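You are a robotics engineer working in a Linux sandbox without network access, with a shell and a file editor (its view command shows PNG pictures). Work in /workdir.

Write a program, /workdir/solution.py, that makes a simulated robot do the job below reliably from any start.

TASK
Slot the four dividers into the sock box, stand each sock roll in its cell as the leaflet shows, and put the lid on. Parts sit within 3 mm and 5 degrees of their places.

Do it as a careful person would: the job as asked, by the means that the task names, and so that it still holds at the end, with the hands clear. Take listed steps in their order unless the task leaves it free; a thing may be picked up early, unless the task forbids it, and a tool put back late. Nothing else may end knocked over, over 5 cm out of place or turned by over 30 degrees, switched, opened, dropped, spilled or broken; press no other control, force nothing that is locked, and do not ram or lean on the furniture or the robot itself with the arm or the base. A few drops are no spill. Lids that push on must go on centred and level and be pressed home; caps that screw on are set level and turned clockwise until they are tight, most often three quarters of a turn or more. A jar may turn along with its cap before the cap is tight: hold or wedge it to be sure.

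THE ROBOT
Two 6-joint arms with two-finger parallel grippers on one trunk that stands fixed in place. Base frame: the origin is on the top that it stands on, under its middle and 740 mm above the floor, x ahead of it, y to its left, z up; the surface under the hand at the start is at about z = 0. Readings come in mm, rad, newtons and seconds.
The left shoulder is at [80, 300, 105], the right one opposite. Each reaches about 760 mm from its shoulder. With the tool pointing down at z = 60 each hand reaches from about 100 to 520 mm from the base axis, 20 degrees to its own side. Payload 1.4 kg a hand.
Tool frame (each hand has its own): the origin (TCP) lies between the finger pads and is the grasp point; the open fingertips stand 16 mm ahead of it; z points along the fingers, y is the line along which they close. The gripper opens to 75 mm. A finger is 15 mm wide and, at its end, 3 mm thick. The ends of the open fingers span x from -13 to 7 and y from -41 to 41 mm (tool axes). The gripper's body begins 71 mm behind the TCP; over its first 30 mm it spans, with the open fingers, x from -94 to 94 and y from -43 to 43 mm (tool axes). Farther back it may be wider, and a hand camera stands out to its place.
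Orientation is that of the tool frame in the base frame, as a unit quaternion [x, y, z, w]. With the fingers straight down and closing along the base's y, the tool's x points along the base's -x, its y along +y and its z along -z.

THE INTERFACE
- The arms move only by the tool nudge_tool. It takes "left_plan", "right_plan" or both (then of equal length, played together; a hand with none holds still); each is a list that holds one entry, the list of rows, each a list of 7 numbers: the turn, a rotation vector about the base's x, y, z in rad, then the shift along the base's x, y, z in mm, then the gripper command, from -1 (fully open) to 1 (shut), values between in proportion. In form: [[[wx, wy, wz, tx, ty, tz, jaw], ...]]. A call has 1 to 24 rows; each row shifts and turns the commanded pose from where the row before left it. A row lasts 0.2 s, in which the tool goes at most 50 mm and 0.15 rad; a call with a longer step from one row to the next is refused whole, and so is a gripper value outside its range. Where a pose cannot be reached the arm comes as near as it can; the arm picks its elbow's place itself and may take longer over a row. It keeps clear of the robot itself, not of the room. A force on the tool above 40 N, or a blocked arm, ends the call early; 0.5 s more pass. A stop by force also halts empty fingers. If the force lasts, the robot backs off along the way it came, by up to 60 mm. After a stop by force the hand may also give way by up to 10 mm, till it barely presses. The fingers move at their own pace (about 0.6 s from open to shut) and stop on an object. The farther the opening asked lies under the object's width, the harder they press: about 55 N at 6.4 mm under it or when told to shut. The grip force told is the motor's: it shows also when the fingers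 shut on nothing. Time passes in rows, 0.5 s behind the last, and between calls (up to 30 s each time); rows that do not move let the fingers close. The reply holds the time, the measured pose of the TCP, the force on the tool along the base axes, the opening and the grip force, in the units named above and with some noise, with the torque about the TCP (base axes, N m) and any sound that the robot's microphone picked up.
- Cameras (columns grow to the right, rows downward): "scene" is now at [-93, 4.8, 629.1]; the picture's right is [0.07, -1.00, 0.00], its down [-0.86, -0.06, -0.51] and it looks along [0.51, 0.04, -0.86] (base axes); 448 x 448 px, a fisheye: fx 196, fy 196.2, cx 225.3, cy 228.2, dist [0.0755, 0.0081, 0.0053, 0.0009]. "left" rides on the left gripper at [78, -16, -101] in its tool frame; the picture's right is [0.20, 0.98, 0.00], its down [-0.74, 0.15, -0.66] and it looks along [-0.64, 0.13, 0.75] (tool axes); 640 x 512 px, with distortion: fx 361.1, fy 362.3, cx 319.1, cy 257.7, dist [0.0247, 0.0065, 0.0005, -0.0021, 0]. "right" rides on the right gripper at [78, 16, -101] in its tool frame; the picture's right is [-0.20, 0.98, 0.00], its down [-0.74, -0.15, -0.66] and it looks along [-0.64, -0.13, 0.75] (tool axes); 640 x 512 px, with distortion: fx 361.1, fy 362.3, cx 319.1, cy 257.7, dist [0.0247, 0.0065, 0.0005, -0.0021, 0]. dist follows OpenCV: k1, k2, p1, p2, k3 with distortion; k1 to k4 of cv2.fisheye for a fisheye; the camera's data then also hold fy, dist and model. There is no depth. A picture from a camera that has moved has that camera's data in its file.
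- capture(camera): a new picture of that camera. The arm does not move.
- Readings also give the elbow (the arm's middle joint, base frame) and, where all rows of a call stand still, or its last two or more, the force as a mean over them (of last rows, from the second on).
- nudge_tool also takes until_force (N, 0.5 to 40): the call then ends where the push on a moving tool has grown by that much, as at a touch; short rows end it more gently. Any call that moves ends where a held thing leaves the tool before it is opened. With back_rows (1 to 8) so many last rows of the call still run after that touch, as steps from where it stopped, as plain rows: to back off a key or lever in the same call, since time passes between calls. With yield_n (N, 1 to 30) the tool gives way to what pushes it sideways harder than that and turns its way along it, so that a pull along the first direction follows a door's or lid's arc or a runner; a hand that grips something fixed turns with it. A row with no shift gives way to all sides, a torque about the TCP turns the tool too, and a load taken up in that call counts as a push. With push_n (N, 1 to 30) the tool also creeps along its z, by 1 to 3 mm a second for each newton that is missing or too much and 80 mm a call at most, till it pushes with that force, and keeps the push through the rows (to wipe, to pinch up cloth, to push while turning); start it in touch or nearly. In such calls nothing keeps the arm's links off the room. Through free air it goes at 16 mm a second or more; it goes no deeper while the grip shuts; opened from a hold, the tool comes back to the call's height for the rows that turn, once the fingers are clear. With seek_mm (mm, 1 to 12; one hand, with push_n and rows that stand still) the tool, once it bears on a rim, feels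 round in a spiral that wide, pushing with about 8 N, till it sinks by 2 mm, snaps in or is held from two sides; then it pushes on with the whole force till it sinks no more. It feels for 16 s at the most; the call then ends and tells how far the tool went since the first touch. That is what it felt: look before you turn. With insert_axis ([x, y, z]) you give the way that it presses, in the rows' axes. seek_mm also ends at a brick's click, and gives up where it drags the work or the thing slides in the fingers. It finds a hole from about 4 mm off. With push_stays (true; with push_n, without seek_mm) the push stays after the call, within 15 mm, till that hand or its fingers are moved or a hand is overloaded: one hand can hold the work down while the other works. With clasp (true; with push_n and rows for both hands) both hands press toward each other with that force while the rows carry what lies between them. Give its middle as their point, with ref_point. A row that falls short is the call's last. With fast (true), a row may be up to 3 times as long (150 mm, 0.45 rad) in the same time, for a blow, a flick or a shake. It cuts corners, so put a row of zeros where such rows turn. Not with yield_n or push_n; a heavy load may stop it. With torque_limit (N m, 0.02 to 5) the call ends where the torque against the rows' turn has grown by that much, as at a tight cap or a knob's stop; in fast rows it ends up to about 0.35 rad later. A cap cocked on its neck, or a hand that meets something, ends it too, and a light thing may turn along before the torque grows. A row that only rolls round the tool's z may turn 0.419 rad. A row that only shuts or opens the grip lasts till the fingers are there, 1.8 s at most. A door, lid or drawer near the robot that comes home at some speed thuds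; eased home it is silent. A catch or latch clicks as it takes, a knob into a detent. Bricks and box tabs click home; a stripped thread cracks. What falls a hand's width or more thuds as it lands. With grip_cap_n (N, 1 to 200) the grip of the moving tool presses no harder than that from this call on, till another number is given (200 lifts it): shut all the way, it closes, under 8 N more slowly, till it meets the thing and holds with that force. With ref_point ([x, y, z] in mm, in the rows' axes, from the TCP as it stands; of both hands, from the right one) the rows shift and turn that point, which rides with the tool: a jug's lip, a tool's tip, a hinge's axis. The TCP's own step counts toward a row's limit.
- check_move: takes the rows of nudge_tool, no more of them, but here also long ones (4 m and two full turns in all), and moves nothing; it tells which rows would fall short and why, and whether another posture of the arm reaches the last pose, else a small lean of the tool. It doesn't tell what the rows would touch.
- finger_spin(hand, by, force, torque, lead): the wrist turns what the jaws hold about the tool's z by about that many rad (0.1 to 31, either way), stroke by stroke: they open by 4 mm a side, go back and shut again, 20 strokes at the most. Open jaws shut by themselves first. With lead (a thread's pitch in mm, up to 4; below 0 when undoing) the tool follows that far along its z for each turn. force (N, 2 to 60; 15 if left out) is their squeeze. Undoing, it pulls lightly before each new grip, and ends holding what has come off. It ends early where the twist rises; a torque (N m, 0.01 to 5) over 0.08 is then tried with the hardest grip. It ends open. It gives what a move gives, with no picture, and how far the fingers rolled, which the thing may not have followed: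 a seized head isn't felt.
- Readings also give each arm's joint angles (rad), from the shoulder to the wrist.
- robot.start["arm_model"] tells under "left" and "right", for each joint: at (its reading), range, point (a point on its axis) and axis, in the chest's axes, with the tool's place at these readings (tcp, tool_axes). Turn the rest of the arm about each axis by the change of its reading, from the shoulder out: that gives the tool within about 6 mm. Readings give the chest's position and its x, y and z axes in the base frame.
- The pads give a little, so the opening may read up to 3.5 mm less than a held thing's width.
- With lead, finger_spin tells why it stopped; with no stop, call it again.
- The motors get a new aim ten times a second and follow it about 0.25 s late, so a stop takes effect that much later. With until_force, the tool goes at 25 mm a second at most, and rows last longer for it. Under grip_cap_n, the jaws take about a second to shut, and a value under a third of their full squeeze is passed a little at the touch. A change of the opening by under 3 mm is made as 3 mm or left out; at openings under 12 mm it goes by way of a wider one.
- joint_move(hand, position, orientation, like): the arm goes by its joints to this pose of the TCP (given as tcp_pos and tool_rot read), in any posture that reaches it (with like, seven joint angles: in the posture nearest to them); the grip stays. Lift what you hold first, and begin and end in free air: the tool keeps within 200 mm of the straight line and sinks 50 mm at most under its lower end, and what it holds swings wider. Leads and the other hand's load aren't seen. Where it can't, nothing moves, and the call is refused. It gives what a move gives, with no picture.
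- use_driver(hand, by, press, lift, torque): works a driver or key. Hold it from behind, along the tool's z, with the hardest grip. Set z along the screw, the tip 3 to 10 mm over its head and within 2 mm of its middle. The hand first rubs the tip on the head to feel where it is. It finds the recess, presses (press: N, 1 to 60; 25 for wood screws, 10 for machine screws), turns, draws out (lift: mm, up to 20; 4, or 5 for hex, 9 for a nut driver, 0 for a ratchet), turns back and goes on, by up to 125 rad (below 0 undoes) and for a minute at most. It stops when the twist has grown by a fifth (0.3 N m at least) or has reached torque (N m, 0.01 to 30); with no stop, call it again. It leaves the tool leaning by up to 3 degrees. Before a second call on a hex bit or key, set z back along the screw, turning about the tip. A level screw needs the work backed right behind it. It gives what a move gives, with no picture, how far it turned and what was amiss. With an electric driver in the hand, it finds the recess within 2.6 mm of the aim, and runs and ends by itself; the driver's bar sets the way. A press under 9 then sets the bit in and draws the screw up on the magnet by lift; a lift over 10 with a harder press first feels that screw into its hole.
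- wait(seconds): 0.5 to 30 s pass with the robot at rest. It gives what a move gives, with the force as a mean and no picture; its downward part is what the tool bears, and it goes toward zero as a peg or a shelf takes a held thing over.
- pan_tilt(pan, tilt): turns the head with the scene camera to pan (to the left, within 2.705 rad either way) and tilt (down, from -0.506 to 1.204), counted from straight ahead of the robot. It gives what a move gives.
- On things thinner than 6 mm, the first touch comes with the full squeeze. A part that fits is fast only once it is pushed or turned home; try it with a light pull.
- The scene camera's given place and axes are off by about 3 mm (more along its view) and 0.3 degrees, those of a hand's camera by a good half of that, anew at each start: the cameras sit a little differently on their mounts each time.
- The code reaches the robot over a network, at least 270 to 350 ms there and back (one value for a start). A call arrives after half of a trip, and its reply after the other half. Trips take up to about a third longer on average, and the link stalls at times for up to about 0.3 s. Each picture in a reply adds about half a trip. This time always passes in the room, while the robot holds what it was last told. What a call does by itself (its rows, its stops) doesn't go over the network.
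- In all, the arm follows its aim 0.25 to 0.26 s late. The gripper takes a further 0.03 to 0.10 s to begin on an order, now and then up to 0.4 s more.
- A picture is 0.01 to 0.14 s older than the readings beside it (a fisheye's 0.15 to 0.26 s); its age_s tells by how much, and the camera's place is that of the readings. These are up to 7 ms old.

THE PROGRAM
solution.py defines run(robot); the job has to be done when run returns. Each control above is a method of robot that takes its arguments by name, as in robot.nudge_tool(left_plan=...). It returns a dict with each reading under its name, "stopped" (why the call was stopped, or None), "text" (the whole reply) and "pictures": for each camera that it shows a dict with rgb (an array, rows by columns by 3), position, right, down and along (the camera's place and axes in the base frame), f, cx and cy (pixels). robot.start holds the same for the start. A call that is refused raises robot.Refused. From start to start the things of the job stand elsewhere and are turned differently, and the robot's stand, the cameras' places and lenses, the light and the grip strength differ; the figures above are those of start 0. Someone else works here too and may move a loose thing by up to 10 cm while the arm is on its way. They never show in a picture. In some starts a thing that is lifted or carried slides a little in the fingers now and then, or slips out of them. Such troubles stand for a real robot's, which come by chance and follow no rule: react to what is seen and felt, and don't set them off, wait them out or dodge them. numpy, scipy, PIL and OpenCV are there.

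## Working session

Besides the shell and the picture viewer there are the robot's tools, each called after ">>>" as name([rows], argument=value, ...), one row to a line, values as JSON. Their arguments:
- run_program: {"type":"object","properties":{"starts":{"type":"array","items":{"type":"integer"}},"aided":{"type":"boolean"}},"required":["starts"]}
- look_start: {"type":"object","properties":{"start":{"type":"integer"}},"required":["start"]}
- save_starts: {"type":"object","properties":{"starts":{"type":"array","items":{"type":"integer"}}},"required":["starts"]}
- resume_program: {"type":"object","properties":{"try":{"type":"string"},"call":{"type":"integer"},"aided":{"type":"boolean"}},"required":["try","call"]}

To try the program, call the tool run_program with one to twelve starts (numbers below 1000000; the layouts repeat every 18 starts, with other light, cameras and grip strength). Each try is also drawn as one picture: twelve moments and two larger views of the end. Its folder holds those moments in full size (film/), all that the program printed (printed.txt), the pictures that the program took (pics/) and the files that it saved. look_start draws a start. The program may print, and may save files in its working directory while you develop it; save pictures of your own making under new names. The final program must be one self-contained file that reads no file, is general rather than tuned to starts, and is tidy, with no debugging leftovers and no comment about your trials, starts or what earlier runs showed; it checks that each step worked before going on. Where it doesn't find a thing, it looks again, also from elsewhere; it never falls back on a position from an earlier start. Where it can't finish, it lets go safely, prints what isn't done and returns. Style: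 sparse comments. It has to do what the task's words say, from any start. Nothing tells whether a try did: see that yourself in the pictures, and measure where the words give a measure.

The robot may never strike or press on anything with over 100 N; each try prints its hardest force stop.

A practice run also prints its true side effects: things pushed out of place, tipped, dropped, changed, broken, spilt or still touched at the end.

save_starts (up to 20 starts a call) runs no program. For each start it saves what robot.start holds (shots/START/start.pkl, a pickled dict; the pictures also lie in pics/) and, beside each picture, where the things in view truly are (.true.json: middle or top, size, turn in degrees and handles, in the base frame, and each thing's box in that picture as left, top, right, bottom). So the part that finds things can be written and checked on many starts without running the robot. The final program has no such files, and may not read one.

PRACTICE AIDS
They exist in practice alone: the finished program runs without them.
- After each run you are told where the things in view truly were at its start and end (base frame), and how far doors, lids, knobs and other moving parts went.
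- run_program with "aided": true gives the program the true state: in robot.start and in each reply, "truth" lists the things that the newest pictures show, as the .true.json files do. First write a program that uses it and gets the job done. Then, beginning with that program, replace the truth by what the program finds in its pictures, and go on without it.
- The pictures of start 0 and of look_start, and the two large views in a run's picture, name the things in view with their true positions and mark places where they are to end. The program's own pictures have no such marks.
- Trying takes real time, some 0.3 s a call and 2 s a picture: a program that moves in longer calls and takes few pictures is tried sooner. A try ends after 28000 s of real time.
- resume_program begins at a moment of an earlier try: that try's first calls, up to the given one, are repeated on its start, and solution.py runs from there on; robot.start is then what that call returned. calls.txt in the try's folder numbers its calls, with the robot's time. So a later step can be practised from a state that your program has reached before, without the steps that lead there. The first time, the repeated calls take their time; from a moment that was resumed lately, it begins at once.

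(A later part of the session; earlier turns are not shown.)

```bash
cd /workdir && cat src/e_things.py && sed -n 1,290p src/f_job.py
```

```text
# ---------------------------------------------------------------- the parts

PAD = frame([2, 0, -5])  # the tool's frame from the middle of its pads


def border(T, bar, height):
    """The four sides of a frame as big as the box."""
    return [block(T @ frame(u * (a - bar / 2)), np.abs(u * bar / 2 + t * b)[:2], height) for u, t, a, b in sides(BOX)]


class Part:
    """A part at the frame T. Once it is in the box, seat is the frame in the box's at which it belongs."""
    lift, symmetry = 90, 2

    def __init__(self, name, T):
        self.name, self.T, self.seat, self.checked = name, T, None, False

    def __str__(self):
        return f'{self.name} {type(self).__name__.lower()}'

    def turned(self, T):
        return [T @ upright([0, 0, 0], 2 * np.pi * k / self.symmetry) for k in range(self.symmetry)]


class Divider(Part):
    width, opening, leans = 4.0, 15.0, range(0, 31, 5)

    def __init__(self, kind, T):
        super().__init__(kind, T)
        self.half, self.edges = LENGTH[kind] / 2, divider_edges(kind)
        self.balls = np.c_[grid(np.linspace(3 - self.half, self.half - 3, 15), [0], [3, TALL - 3]), np.full(30, 3)]

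    def solids(self):
        return [block(self.T, [self.half, self.width / 2], TALL)]

    def grasps(self, lean):
        """Costs and frames of the tool. The camera has to see the end behind the fingers."""
        return [((60 - end) / 5, upright([0, 0, 0], yaw) @ tool_at([end - self.half, 0, TALL - 14], 0, lean) @ PAD)
                for yaw in (0, np.pi) for end in (60, 48, 42, 36)]


class Roll(Part):
    width, opening, leans, symmetry = 2 * ROLL_R, 62.0, range(0, 41, 5), 24
    balls = np.r_[np.c_[ring(ROLL_R - 4, 4, 8), np.full(8, 4)], [[0, 0, ROLL_H / 2, ROLL_R]]]
    tones, score = (), 0.0

    def solids(self):
        return [block(self.T, [0, 0], ROLL_H, ROLL_R)]

    def grasps(self, lean):
        return [(cost, tool_at([0, 0, ROLL_H - depth], yaw, lean) @ PAD) for cost, depth in ((0, 15), (20, 6)) for yaw in np.arange(0, 360, 15) * DEG]


class Lid(Part):
    width, opening, leans, lift = 2 * KNOB_R, 54.0, range(0, 46, 5), 30
    balls = np.c_[outline(BOX - 5, 5, 25), np.full(len(outline(BOX - 5, 5, 25)), 6)]
    edges = staticmethod(lid_edges)

    def solids(self):
        return [block(self.T, BOX, LID_TOP), block(self.T, [0, 0], KNOB_TOP, KNOB_R)]

    def grasps(self, lean):
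        return [(0, tool_at([0, 0, KNOB_TOP - 6], yaw, lean) @ PAD) for yaw in np.arange(0, 360, 10) * DEG]


# ---------------------------------------------------------------- the job

SLOTS = [(Divider, 'long', upright([s * PITCH[0] / 2, 0, FLOOR], np.pi / 2)) for s in (1, -1)]
SLOTS += [(Divider, 'short', upright([0, s * PITCH[1] / 2, FLOOR])) for s in (-1, 1)]
CELLS = [frame(p) for p in level(grid([1, 0, -1], [1, 0, -1]) * PITCH, FLOOR)]
COVER = (Lid, 'box', frame(Z * (RIM - LID_PLUG)))
GROUND = level(MAP, 0)


class NoView(Trouble):
    """The arm cannot get its camera there."""


class Job:
    def __init__(self, robot):
        self.robot, self.rng, self.setbacks = robot, np.random.default_rng(0), 0
        self.left, self.right = self.arms = [Arm(robot, name, np.array([0, 0, 105.0])) for name in ('left', 'right')]
        self.box = self.sheet = self.plan = None
        self.parts, self.fixtures, self.samples, self.box_lost = [], [], {}, True

    # ---- the room

    def loose(self, kind):
        return [part for part in self.parts if isinstance(part, kind) and part.seat is None]

    def seated(self, place):
        return next((part for part in self.parts if part.seat is not None and np.allclose(part.seat[:3, 3], place[:3, 3])), None)

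    def replace(self, old, new=()):
        self.parts = [part for part in self.parts if part not in old] + list(new)

    def other(self, arm):
        return self.right if arm is self.left else self.left

    def solids(self, arm, but=None):
        solids = KEEP_OFF + self.other(arm).body() + self.fixtures + ([] if self.box is None else border(self.box, WALL, RIM))
        return solids + [solid for part in self.parts if part not in (but, arm.held) for solid in part.solids()]

    def vary(self, n):
        """Costs that lead to other choices after a setback."""
        return self.rng.random(n) * 8 * self.setbacks

    def park(self, arm):
        if np.abs(arm.q[0] + 125 * DEG) > 0.1:
            for raised in arm.raised[[2, 4]] if self.sheet is None else arm.raised[[4]]:
                arm.travel(np.r_[-125 * DEG, raised[1:]], self.solids(arm))

    def travel(self, arm, q):
        self.park(self.other(arm))
        arm.travel(q, self.solids(arm))

    def survey(self):
        """Looks over the table with the arms out of the way."""
        for pan, tilt in np.roll([(0.3, 1.0), (0.6, 0.9), (0.0, 1.1)], -(self.setbacks // 2), 0).tolist():
            for arm in self.arms:
                self.park(arm)
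            self.robot.pan_tilt(pan=pan, tilt=tilt)
            view = View(self.robot.capture(camera='scene')['pictures']['scene'])
            colour = np.median(view.sample(view.rgb, grid(np.arange(60, 260, 8), np.arange(-200, 150, 8), [0]))[0], 0)
            view.balance(colour)
            view.cover(MAST + self.left.body() + self.right.body())
            if self.box_lost and (T := find_box(view)) is not None:
                self.set_box(T)
            if self.box is None:
                continue
            view.cover([block(self.box, BOX, RIM)])
            if self.sheet is None and (T := find_sheet(view, self.box)) is not None:
                wall = self.box @ frame(X * (apply(inv(self.box) @ T, Z * SHEET[1])[0] + 545))
                self.sheet, self.fixtures = T, [Solid(T @ frame([20, 0, SHEET[1] / 2]), [20, *SHEET / 2]), Solid(wall, [500, 3000, 3000])]
            if not self.seated(COVER[2]) and (T := find_lid(view)) is not None:
                self.replace(self.loose(Lid), [Lid('box', T)])
            lids = [part.solids()[0] for part in self.parts if isinstance(part, Lid)]
            if self.sheet is not None and lids:
                break
        else:
            raise Trouble('box, lid or leaflet not found')
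        wood = [block(self.box, BOX, RIM), *lids]
        limit = apply(inv(self.box), GROUND)[..., 0] < (inv(self.box) @ self.sheet)[0, 3] + 100
        self.top = table_top(view, limit, np.min([solid.gap(GROUND) for solid in wood], 0) < 40)
        view.cover(lids + [Solid(self.sheet @ frame(Z * SHEET[1] / 2), [0, *SHEET / 2])])
        far = np.linalg.norm(MAP - self.box[:2, 3], axis=2) / 2000
        self.rack = GROUND[self.top][(rack_hints(view) - far)[self.top].argmax()]
        self.hints = roll_hints(view) - far
        self.unseen = self.top & (apply(inv(self.sheet), GROUND)[..., 0] < -20) & (wood[0].gap(GROUND + Z * 5) > 20)
        for roll in self.loose(Roll):
            self.unseen &= np.linalg.norm(GROUND - roll.T[:3, 3], axis=2) > 45
        for arm in self.arms:
            self.samples.setdefault(arm.name, [colour])

    def set_box(self, T):
        if self.box is not None:
            T = T @ upright([0, 0, 0], np.pi * (T[:3, 0] @ self.box[:3, 0] < 0))
            for arm in self.arms:
                arm.forget(T, flat(1.5, 7))
            for part in self.parts:
                if part.seat is not None:
                    part.T = T @ inv(self.box) @ part.T
        self.box, self.box_lost = T, False

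    # ---- the hands' cameras

    def look(self, arm, need_box=False):
        """Takes a picture, and from it what it shows of the box and the rolls."""
        samples, held = self.samples[arm.name], arm.held
        view = arm.look(self.robot.capture(camera=arm.name)['pictures'][arm.name], np.median(samples, 0))
        view.bare = view.free.copy()
        view.cover(MAST + self.other(arm).body() + arm.body()[-2:])
        if held:
            held.T = arm.pose() @ arm.hold
            view.cover(border(held.T, LID_BAR, LID_TOP) + held.solids()[1:] if isinstance(held, Lid) else held.solids(), 10)
        P = GROUND[::3, ::3][self.top[::3, ::3]]
        P = P[(block(self.box, BOX, RIM).gap(P + Z) > 60) & (np.linalg.norm(P - view.T[:3, 3], axis=1) < 450)]
        colour, free = view.sample(view.rgb, P)
        grey = free & (np.abs(view.sample(view.tone, P)[0]) < [0.8, 0.2, 0.2]).all(1)
        if grey.sum() > 20 and not isinstance(held, Lid):
            samples += list(colour[grey][::8])
            view.balance(np.median(samples, 0))
        if held or not self.seated(COVER[2]):
            if not arm.fix(view, box_edges, self.box).good and need_box:
                self.box_lost = True
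                raise Trouble('the box is not where it was')
        if not held:
            self.note_rolls(view)
        return view

    def note_rolls(self, view):
        free, view.free = view.free, view.bare.copy()
        view.cover([block(self.box @ frame(Z * ROLL_H), BOX, RIM - ROLL_H), Solid(self.sheet @ frame(Z * 185), [0, SHEET[0] / 2, 115]), MAST[0]])
        others = [block(self.box, BOX, RIM), block(self.sheet @ frame(R=rot(-Y * SHEET_LEAN)) @ frame(X * 200), [200, SHEET[0] / 2], 10)]
        view.cover([lid.solids()[1] for lid in self.loose(Lid)], 4)
        eye, seen = view.T[:3, 3], []
        for p, score, tone in spirals(view, frame(level(eye + unit(view.T[:3, 2] * [1, 1, 0]) * 120, ROLL_H)), 280):
            if min(tone_gap(tone, name) for name in SOCKS) < 4 and min(solid.gap(level(p, 5)) for solid in others) > ROLL_R / 2:
                near = [roll for roll in self.loose(Roll) if np.linalg.norm((roll.T[:3, 3] - p)[:2]) < 40]
                if any(roll in seen for roll in near):
                    continue
                roll = near[0] if near else Roll(None, None)
                roll.T, roll.tones, roll.score = frame(level(p, 0)), (*roll.tones, tone), max(score, roll.score)
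                self.replace(near, [roll])
                seen.append(roll)
        sight = cv2.erode(view.free & free, np.ones((75, 75)), borderValue=0)

        def plain(P, reach):
            return view.sample(sight, level(P, ROLL_H))[0] * (np.linalg.norm(level(P, ROLL_H) - eye, axis=-1) < reach) > 0

        self.replace([roll for roll in self.loose(Roll) if roll not in seen and plain(roll.T[None, :3, 3], 260)[0]])
        self.unseen &= ~plain(GROUND, 330)
        view.free, view.rolls = free, seen

    def view(self, arm, P, yaw=None, dist=280, angle=26, need_box=False):
        """Looks at a point from about that far, along about that yaw."""
        if yaw is None:
            yaw = np.arctan2(*(P - arm.kin.base)[1::-1])
        options = grid(np.arange(-180, 180, 12), np.arange(0, 46, 5), [0.8, 0.9, 1, 1.12, 1.25])
        options = options[np.argsort(np.abs(options - [0, 10, 1]) @ [1, 0.5, 100] + 10 * self.vary(len(options)))]
        sight = dist * np.array([-np.sin(angle * DEG), 0.1 * arm.side, np.cos(angle * DEG)])
        self.park(self.other(arm))
        arm.opening = 75.0
        for batch in np.array_split(options, 15):
            poses = [tool_at([0, 0, 0], yaw + turn * DEG, lean * DEG) for turn, lean, _ in batch]
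            q = arm.solve([shifted(T, P - apply(T, arm.mount[:3, 3] + k * sight)) for T, k in zip(poses, batch[:, 2])])
            good = (arm.kin.margin(q) > 0.06) & (arm.gaps(q, self.solids(arm)) > [18, ROLL_H + 18]).all(1)
            if good.any():
                self.travel(arm, q[good.argmax()])
                return self.look(arm, need_box)
        raise NoView(f'no view for the {arm.name} arm')

    def calibrate(self, arm):
        """Learns where the arm truly is, from several views of the box."""
        if not arm.calibrated:
            P = apply(self.box, [0, 0, RIM])
            P -= unit((P - arm.kin.base) * [1, 1, 0]) * np.clip(np.linalg.norm(P - arm.kin.base) - 480, 0, 100)
            for turn in (-5, 50, -60):
                self.view(arm, P, np.arctan2(*(P - arm.kin.base)[1::-1]) + turn * DEG, need_box=True)
            arm.calibrated = True

    def read_leaflet(self):
        if not self.setbacks:
            self.survey()
        self.calibrate(self.left)
        for turn, dist in ((0, 300), (15, 340), (-15, 270)):
            self.plan = read_panel(self.view(self.left, apply(self.sheet, PANEL), yaw_of(self.sheet) + turn * DEG, dist, 20), self.sheet)
            if self.plan:
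                return
        self.sheet = None
        raise Trouble('cannot read the leaflet')

    # ---- taking and setting down

    def rate(self, arm, poses, lift, solids, width):
        """What each pose of the tool costs, if it is also to rise straight from there."""
        q = arm.solve(poses)
        margin = np.minimum(arm.kin.margin(q), arm.kin.margin(arm.solve([shifted(T, Z * lift) for T in poses])))
        cost, good = np.full(len(q), np.inf), margin > 0.04
        if good.any():
            gap = (arm.gaps(q[good], solids, width) - [0, 5]).min(1)
            cost[good] = np.where(gap > 0.5, 60 * np.exp(-gap / 4) + 40 * np.exp(-margin[good] / 0.12) + 3 * np.abs(q[good, 4:]).sum(1), np.inf)
        return cost

    def choose(self, arm, part, T, lift):
        """To set a part down at T: the cost, the tool's frame in the part's and the turn of T that suit the arm best."""
        self.park(self.other(arm))
        best, solids, ends = (np.inf, None, None), self.solids(arm, part), part.turned(T)
        for lean in part.leans:
            if lean / 2 < best[0]:
                costs, grasps = zip(*part.grasps(lean * DEG))
                costs = lean / 2 + self.vary(len(costs)) + costs + self.rate(arm, [part.T @ G for G in grasps], 15, solids, part.opening)
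                pairs = [(k, E) for k in np.argsort(costs)[:max(3, 40 // len(ends))] if costs[k] < best[0] for E in ends]
                if pairs:
                    total = costs[[k for k, _ in pairs]] + self.rate(arm, [E @ grasps[k] for k, E in pairs], lift, solids, part.width + 9)
                    k, E = pairs[total.argmin()]
                    best = min(best, (total.min(), grasps[k], E), key=lambda b: b[0])
        return best

    def locate(self, part, view):
        if isinstance(part, Roll):
            found = part in view.rolls
        else:
            fit = Fit(view, part.edges, part.T, spread([0.4, 0.4, 2], [8, 8 if isinstance(part, Lid) else 4, 3]), 40)
            if found := fit.hits > 40 and fit.share > 0.65:
                part.T = levelled(fit.T, fit.T[2, 3])
        if not found:
            self.replace([part])
            raise Trouble(f'the {part} is not where it was')

    def hover(self, arm, T):
        """Goes to where the camera sees what the tool would grasp at T."""
        arm.opening = 75.0
        options = [arm.way_up(T, 60, back)[-1] for back in (25, 12, 0)]
        self.travel(arm, options[np.minimum(arm.gaps(options, self.solids(arm))[:, 0], 8).argmax()])

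    def take(self, arm, part, T, lift):
        """Grasps a part so that it can be set down at T, and returns T as it has to be turned for that."""
        for _ in range(4):
            _, G, end = self.choose(arm, part, T, lift)
            if G is None:
                break
            before = part.T
            self.hover(arm, before @ G)
            self.locate(part, self.look(arm))
            if np.linalg.norm((part.T - before)[:3, 3]) < 12 and self.rate(arm, [part.T @ G], 15, self.solids(arm, part), part.opening)[0] < np.inf:
                self.grasp(arm, part, G, part.opening)
                return end
        raise Trouble(f'no grasp on the {part}')

    def grasp(self, arm, part, G, opening):
        way = arm.way_up(part.T @ G, 30)
        arm.grip(opening)
        arm.glide(arm.pose(way[-1]))
        arm.settle(arm.pose(way[-1]), near=1.5, turn=0.012)
        arm.follow(way[-3::-2], 12)
        arm.settle(part.T @ G, near=0.8, turn=0.008)
        arm.grip(0.0)
        if abs(arm.width + 1 - part.width) > 1.5 + part.width / 12:
            arm.grip(opening)
            raise Trouble(f'the {part} is not in the fingers')
        part.origin, part.taken = part.T, G
        arm.held, arm.hold = part, inv(arm.pose()) @ part.T
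        if isinstance(part, Divider):
            arm.hold = twist(untwist(arm.hold @ G) * [0, 1, 0, 1, 0, 1]) @ inv(G)
        else:
            arm.hold[1, 3] -= apply(arm.hold, G[2, 3] * Z)[1]

    def release(self, arm):
        part = arm.held
        part.T = arm.pose() @ arm.hold
        arm.grip(part.width + 9)
        arm.held = None
        arm.rise()

    def in_hand(self, arm, model, C):
        """Measures how the held part sits in the fingers; C tells how it may have slid about them."""
        view, A = self.look(arm), adjoint(frame(inv(arm.hold)[:3, 3]))
        view.free = view.bare
        fit = Fit(view, model, arm.pose() @ arm.hold, A @ C @ A.T, 30)
        if fit.share > 0.5:
            arm.hold = inv(arm.pose()) @ fit.T

    def carry(self, arm, end):
        """Sets the held part down, by feel for the height."""
        T = end @ inv(arm.hold)
        if np.linalg.norm((arm.pose() - T)[:2, 3]) > 15:
            arm.rise(92)
            self.travel(arm, arm.way_up(T, 96 - end[2, 3])[-1])
            self.look(arm, arm.held.seat is not None)
        way = arm.way_up(shifted(T, Z * 5), max((arm.pose() - T)[2, 3] - 5, 0))
        arm.follow(way[-2::-1], 15)
        left = arm.sink(T, [2.5, 0, -2.5, -5, -7.5], 1.5)
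```

```bash
cd /workdir && sed -n 290,545p src/f_job.py && cat src/z_run.py && cat mk.sh dev/r1.py dev/dbg.py dev/rec.py dev/ed.py
```

```text
        left = arm.sink(T, [2.5, 0, -2.5, -5, -7.5], 1.5)
        arm.settle(shifted(T, Z * (left + 1.5)), arm.hold[:3, 3], 0.6, 0.008, 8)
        self.release(arm)

    # ---- dividers

    def find_dividers(self):
        T = upright(self.rack, yaw_of(self.box) + np.pi / 2)
        T = T @ upright([0, 0, 0], np.pi * (T[:3, 0] @ (self.rack - self.left.kin.base) < 0))
        views = [self.view(self.left, apply(T, [x, y, TALL]), yaw_of(T), 280, 25) for x, y in ((-80, 70), (-30, 0), (-50, -60))]
        found = find_dividers(views, T, lambda P: block(self.box, BOX, RIM).gap(P) > 8)
        self.replace(self.loose(Divider))
        for kind, T in found:
            if sum(part.name == kind for part in self.parts) < 2:
                self.parts.append(Divider(kind, T))

    def pick_divider(self, name, T):
        if self.setbacks or not any(part.name == name for part in self.loose(Divider)):
            self.find_dividers()
        options = [part for part in self.loose(Divider) if part.name == name]
        return min(options, key=lambda part: self.choose(self.left, part, T, part.lift)[0], default=None)

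    def show_end(self, arm, q):
        """Swings the held divider from these joint angles till the camera sees its end against the bare table."""
        options = q + np.outer(sorted(np.arange(-90, 91, 5) * DEG, key=abs), np.eye(6)[0])
        T, end = arm.chain(options)[0], X * np.sign(arm.hold[0, 0]) * (arm.held.half - 10)
        eye, ends = (T @ arm.mount)[:, :3, 3], [(T @ arm.hold @ frame(end + Z * z))[:, :3, 3] for z in (0, TALL)]
        behind = np.array([eye + (P - eye) * (eye[:, 2:] - z) / (eye - P)[:, 2:] for P in ends for z in (5, 40, 75)])
        clear = np.min([solid.gap(behind).min(0) for solid in self.solids(arm) + [block(self.box, BOX, RIM), post(self.rack, 110, 20)]], 0)
        good = (arm.kin.margin(options) > 0.02) & (arm.gaps(options, self.solids(arm))[:, 0] > 12)
        self.travel(arm, options[np.where(good, np.minimum(clear, 12) + self.vary(len(good)), -99).argmax()])

    def slot(self, arm, end):
        """Brings the held divider in askew, turns it into line and lowers it; it is kept in hand if it sticks."""
        def tool(height, yaw=0.0):
            return end @ upright(Z * (height - FLOOR), yaw) @ inv(arm.hold)

        kind = arm.held.name
        mouth = 55 if kind == 'long' else 31
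        arm.glide(shifted(arm.pose(), Z * 15), 10, 0)
        arm.rise(86)
        yaw = max((-15 * DEG, 15 * DEG), key=lambda yaw: arm.kin.margin(arm.solve([tool(92, yaw)]))[0])
        self.show_end(arm, arm.solve([tool(96, yaw)])[0])
        self.in_hand(arm, divider_edges(kind, True), spread([0.3, 2, 0.25], [3, 1.5, 2.5]))
        arm.centre(apply(arm.hold, inv(arm.hold)[:3, 3] * [1, 0, 1])[1])
        self.travel(arm, arm.solve([tool(96, yaw)])[0])
        self.look(arm, need_box=True)
        if arm.sink(tool(0, yaw), [90, 85, 80, 75], 4, 0.4) > 79:
            return
        arm.glide(tool(70, yaw), 10, 0)
        arm.glide(tool(70), 10, 0)
        arm.glide(tool(mouth + 12), 8, 0)
        self.look(arm, need_box=True)
        arm.sink(tool(mouth), [9, 6.5, 4, 2], 4, 0.4)
        if arm.sink(tool(mouth), [0, -2, -4, -7, -11, -16], 4) < -12 and arm.sink(tool(FLOOR), np.arange(mouth - 27, -16, -5), 6) < 6:
            self.release(arm)

    def slotted(self, arm, part):
        T = self.box @ part.seat
        across = T[:3, 1] * np.sign(T[:3, 1] @ (T[:3, 3] - arm.kin.base))
        view = self.view(arm, apply(T, Z * TALL), np.arctan2(*across[1::-1]), 250, 22, need_box=True)
        fit = Fit(view, part.edges, T, spread([0.1, 2, 0.1], [0.3, 0.3, 5]), 25)
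        ends = np.outer([-1, 1], X * part.half)
        part.T = fit.T if fit.share > 0.6 else T
        return fit.share > 0.6 and np.abs(apply(fit.T, ends) - apply(T, ends)).max() < 2.8

    # ---- rolls

    def name_rolls(self):
        """Names the loose rolls by their tones, and returns the names that are left over."""
        rolls, names = self.loose(Roll), [name for name in SOCKS if not any(part.seat is not None and part.name == name for part in self.parts)]
        cost = np.array([tone_gap(np.median(roll.tones, 0) + 0.1 * X, name) for roll in rolls for name in names]).reshape(len(rolls), len(names))
        for roll in rolls:
            roll.name = None
        for i, j in zip(*linear_sum_assignment(np.minimum(cost, 5) ** 2)):
            rolls[i].name = names[j] if cost[i, j] < 4 and cost[i, j] < cost[i].min() + 1.2 else None
        return set(names) - {roll.name for roll in rolls}

    def find_rolls(self):
        """Looks at the likeliest places till every roll has been seen clearly."""
        far, arm = np.linalg.norm(GROUND - self.left.kin.base, axis=2) > 620, self.left
        for _ in range(40):
            missing, unsure = self.name_rolls(), [roll for roll in self.loose(Roll) if roll.score < 0.33]
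            if missing and self.unseen.any():
                k, unsure = np.where(self.unseen, self.hints + 0.2 * (far == (arm is self.right)), -9).argmax(), []
            elif unsure:
                k = np.linalg.norm(GROUND - unsure[0].T[:3, 3], axis=2).argmin()
            else:
                return
            P, arm = GROUND.reshape(-1, 3)[k], self.arms[int(far.flat[k])]
            self.unseen &= np.linalg.norm(GROUND - P, axis=2) > 40
            self.calibrate(arm)
            with suppress(NoView):
                self.view(arm, P + Z * ROLL_H, dist=240, angle=27)
            self.replace([roll for roll in unsure[:1] if roll.score < 0.33])

    def pick_roll(self, name, T):
        self.find_rolls()
        roll = next((roll for roll in self.loose(Roll) if roll.name == name), None)
        if roll and (cost := self.choose(self.left, roll, T, roll.lift)[0]) > 75:
            self.relay(roll, cost - 20)
        return roll

    def relay(self, roll, limit):
        """Moves a roll to a free spot that the left arm reaches well, if that costs less than the limit."""
        P = GROUND[::6, ::6][(self.top & ~self.unseen)[::6, ::6]]
        reach = np.linalg.norm(P - self.left.kin.base, axis=1)
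        room = np.min([solid.gap(P + Z * 5) for solid in self.solids(self.left, roll) + [block(self.box, BOX, RIM), post(self.rack, 130, 20)]], 0)
        P = P[(reach > 250) & (reach < 440) & (room > ROLL_R + 45)]
        options = [(self.choose(arm, roll, frame(p), 15)[0], arm, frame(p)) for arm in self.arms
                   for p in P[np.argsort(np.linalg.norm(P - (arm.kin.base + roll.T[:3, 3]) / 2, axis=1))[:12:4]]]
        cost, arm, T = min(options, key=lambda option: option[0], default=(np.inf, None, None))
        if cost < limit:
            self.calibrate(arm)
            self.carry(arm, self.take(arm, roll, T, 15))
            roll.T = T

    def stands(self, arm, roll):
        T = self.box @ roll.seat
        view = self.view(arm, apply(self.box, roll.seat[:3, 3] * [0.7, 0.7, 0] + Z * (FLOOR + ROLL_H)), dist=230, need_box=True)
        found = spirals(view, shifted(T, Z * ROLL_H), 25)
        if not found:
            raise Trouble(f'the {roll} is not seen in its cell')
        roll.T = frame(found[0][0] - Z * ROLL_H, T[:3, :3])
        return np.linalg.norm((roll.T - T)[:3, 3]) < (2.0 if roll.checked else 1.4)

    # ---- lid

    def pick_lid(self, name, T):
        for lid in self.loose(Lid):
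            for _ in range(3):
                self.locate(lid, self.view(self.left, apply(lid.T, Z * LID_TOP), dist=330, angle=25))
                if self.choose(self.left, lid, T, lid.lift)[1] is not None:
                    break
                self.drag(self.left, lid)
            return lid

    def drag(self, arm, lid):
        """Pulls the lid nearer, with the shut fingers hooked behind a corner of its frame."""
        def tool(p, twirl):
            out = (p - arm.kin.base) * [1, 1, 0]
            lean = np.clip(np.linalg.norm(out) - 430, 0, 225) / 4.5 * DEG
            return tool_at(p, np.arctan2(out[1], out[0]), lean) @ upright(-Z * (16 + 4 * lean), twirl)

        pulls, solids = [], self.solids(arm, lid)
        for a in apply(lid.T, level(grid([1, -1], [1, -1]) * (BOX - LID_BAR - 12), LID_TOP)):
            for heading, length in grid(np.arange(-60, 61, 15) * DEG, [70, 100, 130, 160]):
                b = a + length * rot(Z * heading) @ unit((a - lid.T[:3, 3]) * [1, 1, 0])
                T = upright(b, heading - 2 * np.arctan(np.tan(heading / 2) * np.exp(-length / 290))) @ frame(-a) @ lid.T
                if min(solid.gap(apply(T, lid.balls[:, :3])).min() for solid in solids + [post(self.rack, 80, 20)]) > 25:
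                    pulls.append((max(np.linalg.norm(T[:3, 3] - arm.kin.base), 560) + length / 10, a, b, T))
        for _, a, b, T in sorted(pulls, key=lambda pull: pull[0]):
            for twirl in np.array([0, 45, -45, 90, -90]) * DEG:
                q = arm.solve([tool(p, twirl) for p in np.linspace(a, b, 9)])
                if arm.kin.margin(q).min() > 0.06 and arm.gaps(q, solids + lid.solids()[1:], 0.0)[:, 0].min() > 10:
                    way = arm.way_up(tool(a, twirl), 80)
                    self.travel(arm, way[-1])
                    arm.grip(0.0)
                    arm.follow(way[-2:0:-1], 15)
                    depth = arm.sink(tool(a, twirl), np.arange(8, -16, -2), 2) - 2
                    for p in np.linspace(a, b, 17)[1:]:
                        arm.glide(tool(p + Z * depth, twirl), 4, 0)
                    lid.T = T
                    return arm.rise()
        raise Trouble('the lid is out of reach')

    def cover(self, arm, end):
        """Lowers the held lid centred and level and presses it home; it is kept in hand if it stays on the rim."""
        def tool(height):
            return shifted(end, Z * height) @ inv(arm.hold)

        arm.rise(100)
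        self.travel(arm, arm.solve([tool(35)])[0])
        self.in_hand(arm, lid_edges, spread(2, 4))
        arm.glide(tool(30), 10)
        self.look(arm, need_box=True)
        arm.glide(tool(14), 8)
        self.in_hand(arm, lid_edges, spread(1.5, 2))
        arm.settle(tool(9), arm.hold[:3, 3], 0.5, 0.004, 8)
        if arm.sink(tool(0), [7, 5.5, 4, 2.5, 1, -1, -3, -5, -7, -9, -11, -13], 7) < 3.5:
            self.release(arm)

    def covers(self, arm, lid):
        T = self.box @ lid.seat
        fit = Fit(self.view(arm, apply(T, Z * LID_TOP)), lid_edges, T, spread(1.5, 4), 30)
        if fit.share < 0.65:
            raise Trouble('the lid is not seen on the box')
        lid.T = fit.T
        return np.linalg.norm((fit.T - T)[:3, 3]) < 2.2 and np.linalg.norm(rotvec((inv(T) @ fit.T)[:3, :3])) < 0.8 * DEG

    # ---- steps and setbacks

    def assemble(self, kind, name, place):
        """Brings a part to its place in the box, and sets it anew till it is seen to sit there."""
        pick, put, sits = {Divider: (self.pick_divider, self.slot, self.slotted), Roll: (self.pick_roll, self.carry, self.stands),
                           Lid: (self.pick_lid, self.cover, self.covers)}[kind]
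        arm, part = self.left, self.seated(place)
        self.calibrate(arm)
        if not part:
            if not (part := pick(name, self.box @ place)):
                raise Trouble(f'the {kind(name, place)} was not found')
            part.seat = inv(self.box) @ self.take(arm, part, self.box @ place, part.lift)
        for _ in range(7):
            if arm.held:
                put(arm, self.box @ part.seat)
            if not arm.held:
                if sits(arm, part):
                    part.checked = True
                    return
                self.hover(arm, part.T @ part.taken)
                self.grasp(arm, part, part.taken, min(part.opening, 58.0))
        raise Trouble(f'the {part} does not go into its place')

    def empty(self, arm):
        """Puts back what the hand still holds, and lifts it."""
        arm.read(self.robot.wait(seconds=1))
        part = arm.held
        if arm.dropped():
            self.replace([part])
            arm.held = None
        elif part:
            if block(self.box, BOX, RIM).gap(part.origin[:3, 3] + Z) > 0:
                part.seat = None
            self.carry(arm, part.origin)
        arm.rise()

    def attempt(self, step, *args):
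        """Tries a step, after each setback with empty hands and a new look over the table; tells whether it worked."""
        for setbacks in range(6):
            self.setbacks = setbacks
            try:
                if setbacks:
                    for arm in self.arms:
                        self.empty(arm)
                    self.survey()
                step(*args)
                return True
            except Exception as trouble:
                self.complain(trouble)
        return False

    def complain(self, trouble):
        print(f'Setback: {trouble}')

    def withdraw(self, arm):
        with suppress(Exception):
            self.empty(arm)
        with suppress(Exception):
            if arm.held:
                arm.sink(arm.pose(), np.arange(-4, -240, -4), 3)
                self.release(arm)
            self.park(arm)


def run(robot):
    job = Job(robot)
    if job.attempt(job.read_leaflet):
        rolls = [(Roll, name, cell) for name, cell in zip(job.plan, CELLS)]
        for step in SLOTS + rolls + rolls + [COVER]:
            if not job.attempt(job.assemble, *step) and not job.seated(step[2]):
                break
    for arm in job.arms:
        job.withdraw(arm)
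    undone = [str(kind(name, place)) for kind, name, place in SLOTS + [(Roll, *r) for r in zip(job.plan or SOCKS, CELLS)] + [COVER]
              if not (job.seated(place) and job.seated(place).checked)]
    print('Not done: ' + ', '.join(undone) if undone else 'The box is filled and shut.')
#!/bin/bash
cd /workdir; cat src/[a-y]_*.py dev/rec.py dev/dbg.py "$@" > solution.py; python3 -m py_compile solution.py

def run(robot):
    robot = Recorder(robot)
    opt = eval(open('/workdir/dev/opt.txt').read())
    if opt.get('resume'):
        job, S = _restore(opt['resume'], robot); first = S['step']
        for a in job.arms: a.read(robot.start)
    else: job, first = Job(robot), -1
    if first >= 0 or job.attempt(job.read_leaflet):
        log(job.plan)
        rolls = [(Roll, name, cell) for name, cell in zip(job.plan, CELLS)]
        for k, step in enumerate(SLOTS + rolls + rolls + [COVER]):
            if k >= first and k in opt.get('steps', range(99)):
                checkpoint(job, k)
                if not job.attempt(job.assemble, *step) and not job.seated(step[2]): log('GIVEN UP'); print('GIVEN UP', k); break
    checkpoint(job, 99)
    for arm in job.arms: job.withdraw(arm)
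    print('checked', sum(p.checked for p in job.parts), 'calls', robot._n); _draw()


import sys as _sys, copy as _copy, traceback as _tb
np.set_printoptions(precision=1, suppress=True, linewidth=220)
_os.makedirs('dbg', exist_ok=True)
_LOG = open('log.txt', 'w')
def log(*a):
    print(*a, file=_LOG); _LOG.flush()
def _where(k=2):
    f, out = _sys._getframe(k), []
    while f is not None:
        if f.f_code.co_name in ('slot', 'slotted', 'stands', 'cover', 'covers', 'take', 'calibrate', 'read_leaflet', 'find_dividers', 'find_rolls', 'carry', 'drag', 'pick_lid', 'empty', 'grasp', 'relay', 'withdraw', 'rescue'): out.append('%s:%d' % (f.f_code.co_name, f.f_lineno))
        f = f.f_back
    return '/'.join(out[::-1])
def _dump(job, name, light=False, **extra):
    def plain(o, drop=()): return {k: v for k, v in o.__dict__.items() if k not in ('robot', 'edges', 'kin', 'held', 'arms', 'parts', 'left', 'right', 'fixtures', 'fix') + drop}
    S = dict(job=plain(job, ('top', 'hints', 'unseen') if light else ()), things=[(type(t).__name__, plain(t)) for t in job.parts], fixtures=[s.__dict__ for s in job.fixtures],
             arms=[(plain(a, ('reply',) if light else ()), a.kin.__dict__, job.parts.index(a.held) if a.held in job.parts else None) for a in job.arms], **extra)
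    _pickle.dump(S, open(name, 'wb'))
def _restore(name, robot):
    S = _pickle.load(open(name, 'rb'))
    def make(c, d):
        o = c.__new__(c); o.__dict__.update(d); return o
    job = make(Job, S['job']); job.robot = robot; job.fixtures = [make(Solid, d) for d in S['fixtures']]
    job.parts = [make(globals()[c], d) for c, d in S['things']]
    for t in job.parts:
        if isinstance(t, Divider): t.edges = Divider(t.name, t.T).edges
    job.arms = []
    for d, k, h in S['arms']:
        a = make(Arm, d); a.kin = make(Kinematics, k); a.robot = robot; a.held = None if h is None else job.parts[h]; job.arms.append(a)
    job.left, job.right = job.arms
    return job, S
_views = []
_U = np.array([DEG] * 3 + [1] * 3)
def _draw():
    while _views:
        n, tag, v = _views.pop(0)
        im = (255 * (np.clip(v.rgb[..., ::-1], 0, 255) / 255) ** 0.8).astype(np.uint8).copy()
        for k, f in enumerate(getattr(v, 'fits', [])):
            if hasattr(f, 'uv'):
                for u, hh, vv in zip(f.uv, f.hit, f.free):
                    if vv: cv2.circle(im, tuple(int(x) for x in u.round()), 1, ((0, 255, 0) if f.model is box_edges else (255, 255, 0)) if hh else (0, 0, 255), -1)
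        for r in getattr(v, 'rolls', []): cv2.circle(im, tuple(int(x) for x in v.project(r.T[:3, 3] + Z * ROLL_H)), 3, (255, 0, 255), -1)
        cv2.putText(im, '%d %s' % (n, tag), (5, 500), 0, 0.6, (255, 255, 255), 2)
        cv2.imwrite('dbg/%03d.jpg' % n, im)
_fit = Fit.__init__
def _dbg_fit(f, view, model, *a, **k):
    _fit(f, view, model, *a, **k); f.model = model
    view.__dict__.setdefault('fits', []).append(f)
    if model is not box_edges and not view.fisheye:
        log('     fit %s: hits %d share %.2f strain %.1f d' % (_where(), f.hits, f.share, f.strain), getattr(f, 'd', np.zeros(6)) / _U, 'sd', np.sqrt(np.diag(f.C)) / _U)
Fit.__init__ = _dbg_fit
_look, _alook = Job.look, Arm.look
def _dbg_alook(self, *a):
    self._v = v = _alook(self, *a); return v
def _dbg_look(self, arm, *a, **k):
    _draw()
    n, tag = self.robot._n + 1, _where()
    _dump(self, 'dbg/%03d.pkl' % n, True, tag=tag, hand=arm.name)
    before = arm.pose()
    Arm.look = _dbg_alook
    try: return _look(self, arm, *a, **k)
    finally:
        v = arm.__dict__.pop('_v', None)
        if v:
            _views.append((n, tag, v)); f = (getattr(v, 'fits', None) or [None])[0]
            log('%3d %-5s %-30s' % (n, arm.name, tag), 'box %s hits %3d share %.2f strain %4.1f' % ('ok' if f.good else '--', f.hits, f.share, f.strain) if f else '', 'moved', (arm.pose() - before)[:3, 3], 'tcp', arm.pose()[:3, 3], 'w %.1f' % arm.width, 'rolls', len(self.loose(Roll)))
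Job.look = _dbg_look
_settle = Arm.settle
def _dbg_settle(self, goal, *a, **k):
    n = self.robot._n; e0 = untwist(inv(self.pose()) @ goal)
    _settle(self, goal, *a, **k)
    log('     settle %s calls %d from' % (_where(), self.robot._n - n), e0 / _U, 'to', untwist(inv(self.pose()) @ goal) / _U, 'F', self.force)
Arm.settle = _dbg_settle
_glide = Arm.glide
def _dbg_glide(self, goal, *a, **k):
    _glide(self, goal, *a, **k)
    log('     glide %d %s z %.1f left' % (self.robot._n, _where(), goal[2, 3]), untwist(inv(self.pose()) @ goal) / _U, 'F', self.force)
Arm.glide = _dbg_glide
_sink = Arm.sink
def _dbg_sink(self, *a, **k):
    r = _sink(self, *a, **k); log('     sink %s left %.1f' % (_where(), r), 'F', self.force); return r
Arm.sink = _dbg_sink
_choose = Job.choose
def _dbg_choose(self, arm, thing, *a, **k):
    t0 = _time.process_time(); r = _choose(self, arm, thing, *a, **k)
    if r[1] is None: log('     choose', arm.name, thing, thing.T[:3, 3], 'none')
    else:
        def yl(T): return '(yaw %.0f lean %.0f)' % (np.arctan2(-T[0, 1], T[1, 1]) / DEG, np.arccos(np.clip(-T[2, 2], -1, 1)) / DEG)
        log('     choose', arm.name, thing, thing.T[:3, 3], 'cost %.0f' % r[0], r[1][:3, 3], yl(thing.T @ r[1]), yl(r[2] @ r[1]), 't %.1f' % (_time.process_time() - t0))
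    return r
Job.choose = _dbg_choose
def _wrap_check(name):
    f = getattr(Job, name)
    def g(self, arm, part):
        r = f(self, arm, part); e = untwist(inv(self.box @ part.seat) @ part.T) / _U
        log('CHECK', self.robot._n, part, r, (part.T - self.box @ part.seat)[:3, 3], e[:3]); return r
    setattr(Job, name, g)
for _n in ('slotted', 'stands', 'covers'): _wrap_check(_n)
_complain = Job.complain
def _dbg_complain(self, t):
    _complain(self, t); _draw(); _dump(self, 'dbg/trouble_%03d.pkl_' % self.robot._n)
    log('TROUBLE', self.robot._n, repr(t), '/'.join('%s:%d' % (f.name, f.lineno) for f in _tb.extract_tb(t.__traceback__) if 'dbg' not in f.name))
Job.complain = _dbg_complain
def checkpoint(job, step):
    _draw(); _dump(job, 'cp_%03d.pkl' % job.robot._n, step=step); log('CHECKPOINT call', job.robot._n, 'step', step, 'cpu %.0f' % _time.process_time())
_search = Arm.search
def _dbg_search(self, a, b, free):
    t0 = _time.process_time()
    try: r = None; r = _search(self, a, b, free); return r
    finally: log('SEARCH', _where(), self.name, a, b, 'vias', r and len(r), 'cpu %.1f' % (_time.process_time() - t0))
Arm.search = _dbg_search
import pickle as _pickle, os as _os, time as _time


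class Recorder:
    def __init__(self, robot):
        self._robot, self._n = robot, 0
        self.start = robot.start
        self._f = open('rec.pkl', 'wb')
        self._put('start', {}, robot.start)

    def _put(self, name, kw, r):
        r = dict(r)
        r['pictures'] = {c: {k: v for k, v in p.items() if k != 'rgb'} for c, p in (r.get('pictures') or {}).items()}
        _pickle.dump((self._n, name, kw, r), self._f)
        self._f.flush()

    def note(self, what, **kw):
        _pickle.dump((self._n, 'note', dict(what=what, **kw), {}), self._f)
        self._f.flush()

    def __getattr__(self, name):
        f = getattr(self._robot, name)
        if not callable(f) or isinstance(f, type):
            return f

        def call(**kw):
            self._n += 1
            r = f(**kw)
            self._put(name, kw, r)
            return r
        return call


import resource as _res
try: _res.setrlimit(_res.RLIMIT_CPU, (900, 900))
except Exception: pass
def sub(f,a,b,n=1):
    f='/workdir/src/'+{'a':'a_geom','b':'b_arm','c':'c_view','d':'d_find','e':'e_things','f':'f_job','z':'z_run'}[f]+'.py'
    s=open(f).read(); assert s.count(a)>=1,(f,a); s=s.replace(a,b) if n==0 else s.replace(a,b,n); open(f,'w').write(s)
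def between(f,a,b,new):
    f='/workdir/src/'+{'a':'a_geom','b':'b_arm','c':'c_view','d':'d_find','e':'e_things','f':'f_job','z':'z_run'}[f]+'.py'
    s=open(f).read(); i=s.index(a); j=s.index(b,i); open(f,'w').write(s[:i]+new+s[j:])
```

```bash
cd /workdir && cat dev/t55.py dev/off.py dev/env.py; ls runs | tail -30; cat dev/fakeall.sh; wc -l dev/fake.py
```

```text
exec(open('/workdir/dev/off.py').read())
res=[]
for d in sorted(glob.glob('/workdir/runs/02[25]_start*')):
    for n,tag,job,arm in looks(d,'slotted'):
        v=job.look(arm)
        part=[p for p in job.parts if isinstance(p,Divider) and p.seat is not None and not p.checked][-1]
        T=job.box@part.seat; row=[]
        m0=divider_edges(part.name); m1=divider_edges(part.name,True)
        top=lambda m:(lambda eye:(lambda E:E[E[:,2]>TALL-0.5])(m(eye)))
        for m in (m0,top(m0),top(m1)):
            for dz in (0,-5):
                f=Fit(v,m,shifted(T,Z*dz),spread([0.1,2,0.1],[0.3,0.3,5]),25)
                ends=np.outer([-1,1],X*part.half)
                row+=[f.share,np.abs(apply(f.T,ends)-apply(T,ends)).max()]
        res.append([part.name=='long']+row)
res=np.array(res); np.set_printoptions(precision=2)
for k in (1,0):
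    print('long' if k else 'short'); print(np.percentile(res[res[:,0]==k,1:],[0,5,50,95,100],axis=0))
"""Offline access to the looks of a run."""
exec(open('/workdir/dev/env.py').read())
import os
_src=open('/workdir/dev/dbg.py').read(); _pickle=pickle
exec(_src[_src.index('def _restore'):_src.index('_views = []')])
class Rb:
    def __init__(s,p): s.p=p
    def capture(s,camera): return dict(pictures={camera:pic(s.p)})
def looks(d,match='',only=None):
    R={n:r for n,name,kw,r in records(d) if name=='capture'}
    cp=sorted(glob.glob(d+'/cp_*.pkl'))
    full=pickle.load(open(cp[0],'rb'))['job'] if cp else {}
    for f in sorted(glob.glob(d+'/dbg/[0-9]*.pkl'),key=lambda f:int(os.path.basename(f)[:-4])):
        n=int(os.path.basename(f)[:-4]); S=pickle.load(open(f,'rb'))
        if match in S['tag'] and n in R and (only is None or n in only):
            p=R[n]['pictures'][S['hand']]
            job,S=_restore(f,Rb(p))
            for k in ('top','hints','unseen'):
                if k in full: setattr(job,k,full[k].copy())
            job.truth=R[n].get('truth'); job.file=p['file']
            yield n,S['tag'],job,[a for a in job.arms if a.name==S['hand']][0]
def marks(v,fits,box=None,k=3,gamma=0.8):
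    im=(255*(np.clip(v.rgb[...,::-1],0,255)/255)**gamma).astype(np.uint8).copy()
    x0,y0,x1,y1=box or (0,0,640,512); im=cv2.resize(im[y0:y1,x0:x1],None,fx=k,fy=k,interpolation=cv2.INTER_CUBIC)
    for f in fits:
        if hasattr(f,'uv'):
            for u,hh,vv in zip(f.uv,f.hit,f.free):
                cv2.circle(im,tuple(int(x) for x in ((u-[x0,y0]+.5)*k-.5).round()),1,((255,255,0) if hh else (0,0,255)) if vv else (255,0,0),-1)
    return im
import sys,glob,pickle,json,time
sys.path.insert(0,'/workdir/dev')
for _f in sorted(glob.glob('/workdir/src/[a-y]_*.py')): exec(compile(open(_f).read(),_f,'exec'))
from load import *
from mont import mont
from zoom import zoom
np.set_printoptions(precision=2,suppress=True,linewidth=190)
017_start29
018_start25
019_start25
020_start25
020_start27
020_start29
021_start24
022_start36
022_start37
022_start38
022_start39
022_start40
022_start42
022_start44
022_start46
023_start36
024_start36
025_start43
025_start45
025_start47
025_start48
025_start49
025_start50
025_start51
025_start52
025_start53
025_start56
025_start57
025_start62
026_start36
#!/bin/bash
export OMP_NUM_THREADS=1 OPENBLAS_NUM_THREADS=1; cd /workdir
printf '%s\n' "$@" | xargs -P2 -I{} sh -c 'python3 dev/fake.py {} > /tmp/f{}.txt 2>&1'
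for k in "$@"; do echo "$k: $(grep -c 'release.*in box' /tmp/f$k.txt) in box, $(grep -c 'on table' /tmp/f$k.txt) on table; $(grep -v FAKE /tmp/f$k.txt | grep . | tail -2 | tr '\n' ' ' | cut -c1-160)"; grep TROUBLE /tmp/fake$k/log.txt | head -4 | cut -c1-200; done
105 dev/fake.py
```

```bash
cd /workdir && for d in runs/025_*; do echo "== $d"; grep -h "TROUBLE\|GIVEN" $d/log.txt | cut -c1-220 | head -12; done
```

```text
== runs/025_start43
== runs/025_start45
== runs/025_start47
== runs/025_start48
TROUBLE 429 Trouble('the blue roll is not where it was') attempt:1483/assemble:1449/take:1200/locate:1184
== runs/025_start49
== runs/025_start50
TROUBLE 175 Trouble('the box is not where it was') attempt:1483/assemble:1452/slot:1294/look:1081
TROUBLE 178 Trouble('the box is not where it was') attempt:1481/empty:1471/carry:1245/look:1081
TROUBLE 180 Trouble('left arm stopped: stopped in row 8 (left hand): the force on the tool passed its limit at 58 N (the readings are from after the stop); the commanded pose is now the measured one') attempt:1481/empty:
TROUBLE 185 Trouble('the box is not where it was') attempt:1481/empty:1471/carry:1245/look:1081
TROUBLE 187 Trouble('left arm stopped: stopped in row 6 (left hand): the force on the tool passed its limit at 45 N (the readings are from after the stop); the commanded pose is now the measured one') attempt:1481/empty:
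TROUBLE 189 Trouble('left arm stopped: stopped in row 5 (left hand): the force on the tool passed its limit at 53 N (the readings are from after the stop); the commanded pose is now the measured one') attempt:1481/empty:
TROUBLE 189 Trouble('no grasp on the short divider') attempt:1483/assemble:1449/take:1204
TROUBLE 191 Trouble('left arm stopped: stopped in row 6 (left hand): the force on the tool passed its limit at 58 N (the readings are from after the stop); the commanded pose is now the measured one') attempt:1481/empty:
TROUBLE 193 Trouble('left arm stopped: stopped in row 6 (left hand): the force on the tool passed its limit at 53 N (the readings are from after the stop); the commanded pose is now the measured one') attempt:1481/empty:
TROUBLE 195 Trouble('left arm stopped: stopped in row 7 (left hand): the force on the tool passed its limit at 55 N (the readings are from after the stop); the commanded pose is now the measured one') attempt:1481/empty:
TROUBLE 197 Trouble('left arm stopped: stopped in row 7 (left hand): the force on the tool passed its limit at 55 N (the readings are from after the stop); the commanded pose is now the measured one') attempt:1481/empty:
TROUBLE 199 Trouble('left arm stopped: stopped in row 7 (left hand): the force on the tool passed its limit at 46 N (the readings are from after the stop); the commanded pose is now the measured one') attempt:1481/empty:
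== runs/025_start51
TROUBLE 70 Trouble('left arm stopped: out of reach') attempt:1483/assemble:1449/take:1199/hover:1190/travel:1010/travel:441/follow:362/send:339
TROUBLE 77 NoView('no view for the left arm') attempt:1483/assemble:1447/pick_divider:1266/find_dividers:1257/view:1126
TROUBLE 81 NoView('no view for the left arm') attempt:1483/assemble:1447/pick_divider:1266/find_dividers:1257/view:1126
TROUBLE 85 NoView('no view for the left arm') attempt:1483/assemble:1447/pick_divider:1266/find_dividers:1257/view:1126
TROUBLE 89 NoView('no view for the left arm') attempt:1483/assemble:1447/pick_divider:1266/find_dividers:1257/view:1126
TROUBLE 93 NoView('no view for the left arm') attempt:1483/assemble:1447/pick_divider:1266/find_dividers:1257/view:1126
GIVEN UP
== runs/025_start52
TROUBLE 302 Trouble('the grey roll is not where it was') attempt:1483/assemble:1447/pick_roll:1348/relay:1362/take:1200/locate:1184
TROUBLE 325 Trouble('no grasp on the grey roll') attempt:1483/assemble:1449/take:1204
TROUBLE 329 Trouble('no grasp on the grey roll') attempt:1483/assemble:1449/take:1204
TROUBLE 333 Trouble('no grasp on the grey roll') attempt:1483/assemble:1449/take:1204
TROUBLE 337 Trouble('no grasp on the grey roll') attempt:1483/assemble:1449/take:1204
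TROUBLE 341 Trouble('no grasp on the grey roll') attempt:1483/assemble:1449/take:1204
GIVEN UP
== runs/025_start53
TROUBLE 351 Trouble('the blue roll is not where it was') attempt:1483/assemble:1449/take:1200/locate:1184
TROUBLE 369 Trouble('no grasp on the blue roll') attempt:1483/assemble:1449/take:1204
TROUBLE 373 Trouble('no grasp on the blue roll') attempt:1483/assemble:1449/take:1204
TROUBLE 377 Trouble('no grasp on the blue roll') attempt:1483/assemble:1449/take:1204
TROUBLE 381 Trouble('no grasp on the blue roll') attempt:1483/assemble:1449/take:1204
TROUBLE 385 Trouble('no grasp on the blue roll') attempt:1483/assemble:1449/take:1204
GIVEN UP
== runs/025_start56
TROUBLE 741 Trouble('left arm stopped: stopped in row 6 (left hand): the force on the tool passed its limit at 42 N (the readings are from after the stop); the commanded pose is now the measured one') attempt:1483/assemb
== runs/025_start57
== runs/025_start62
```

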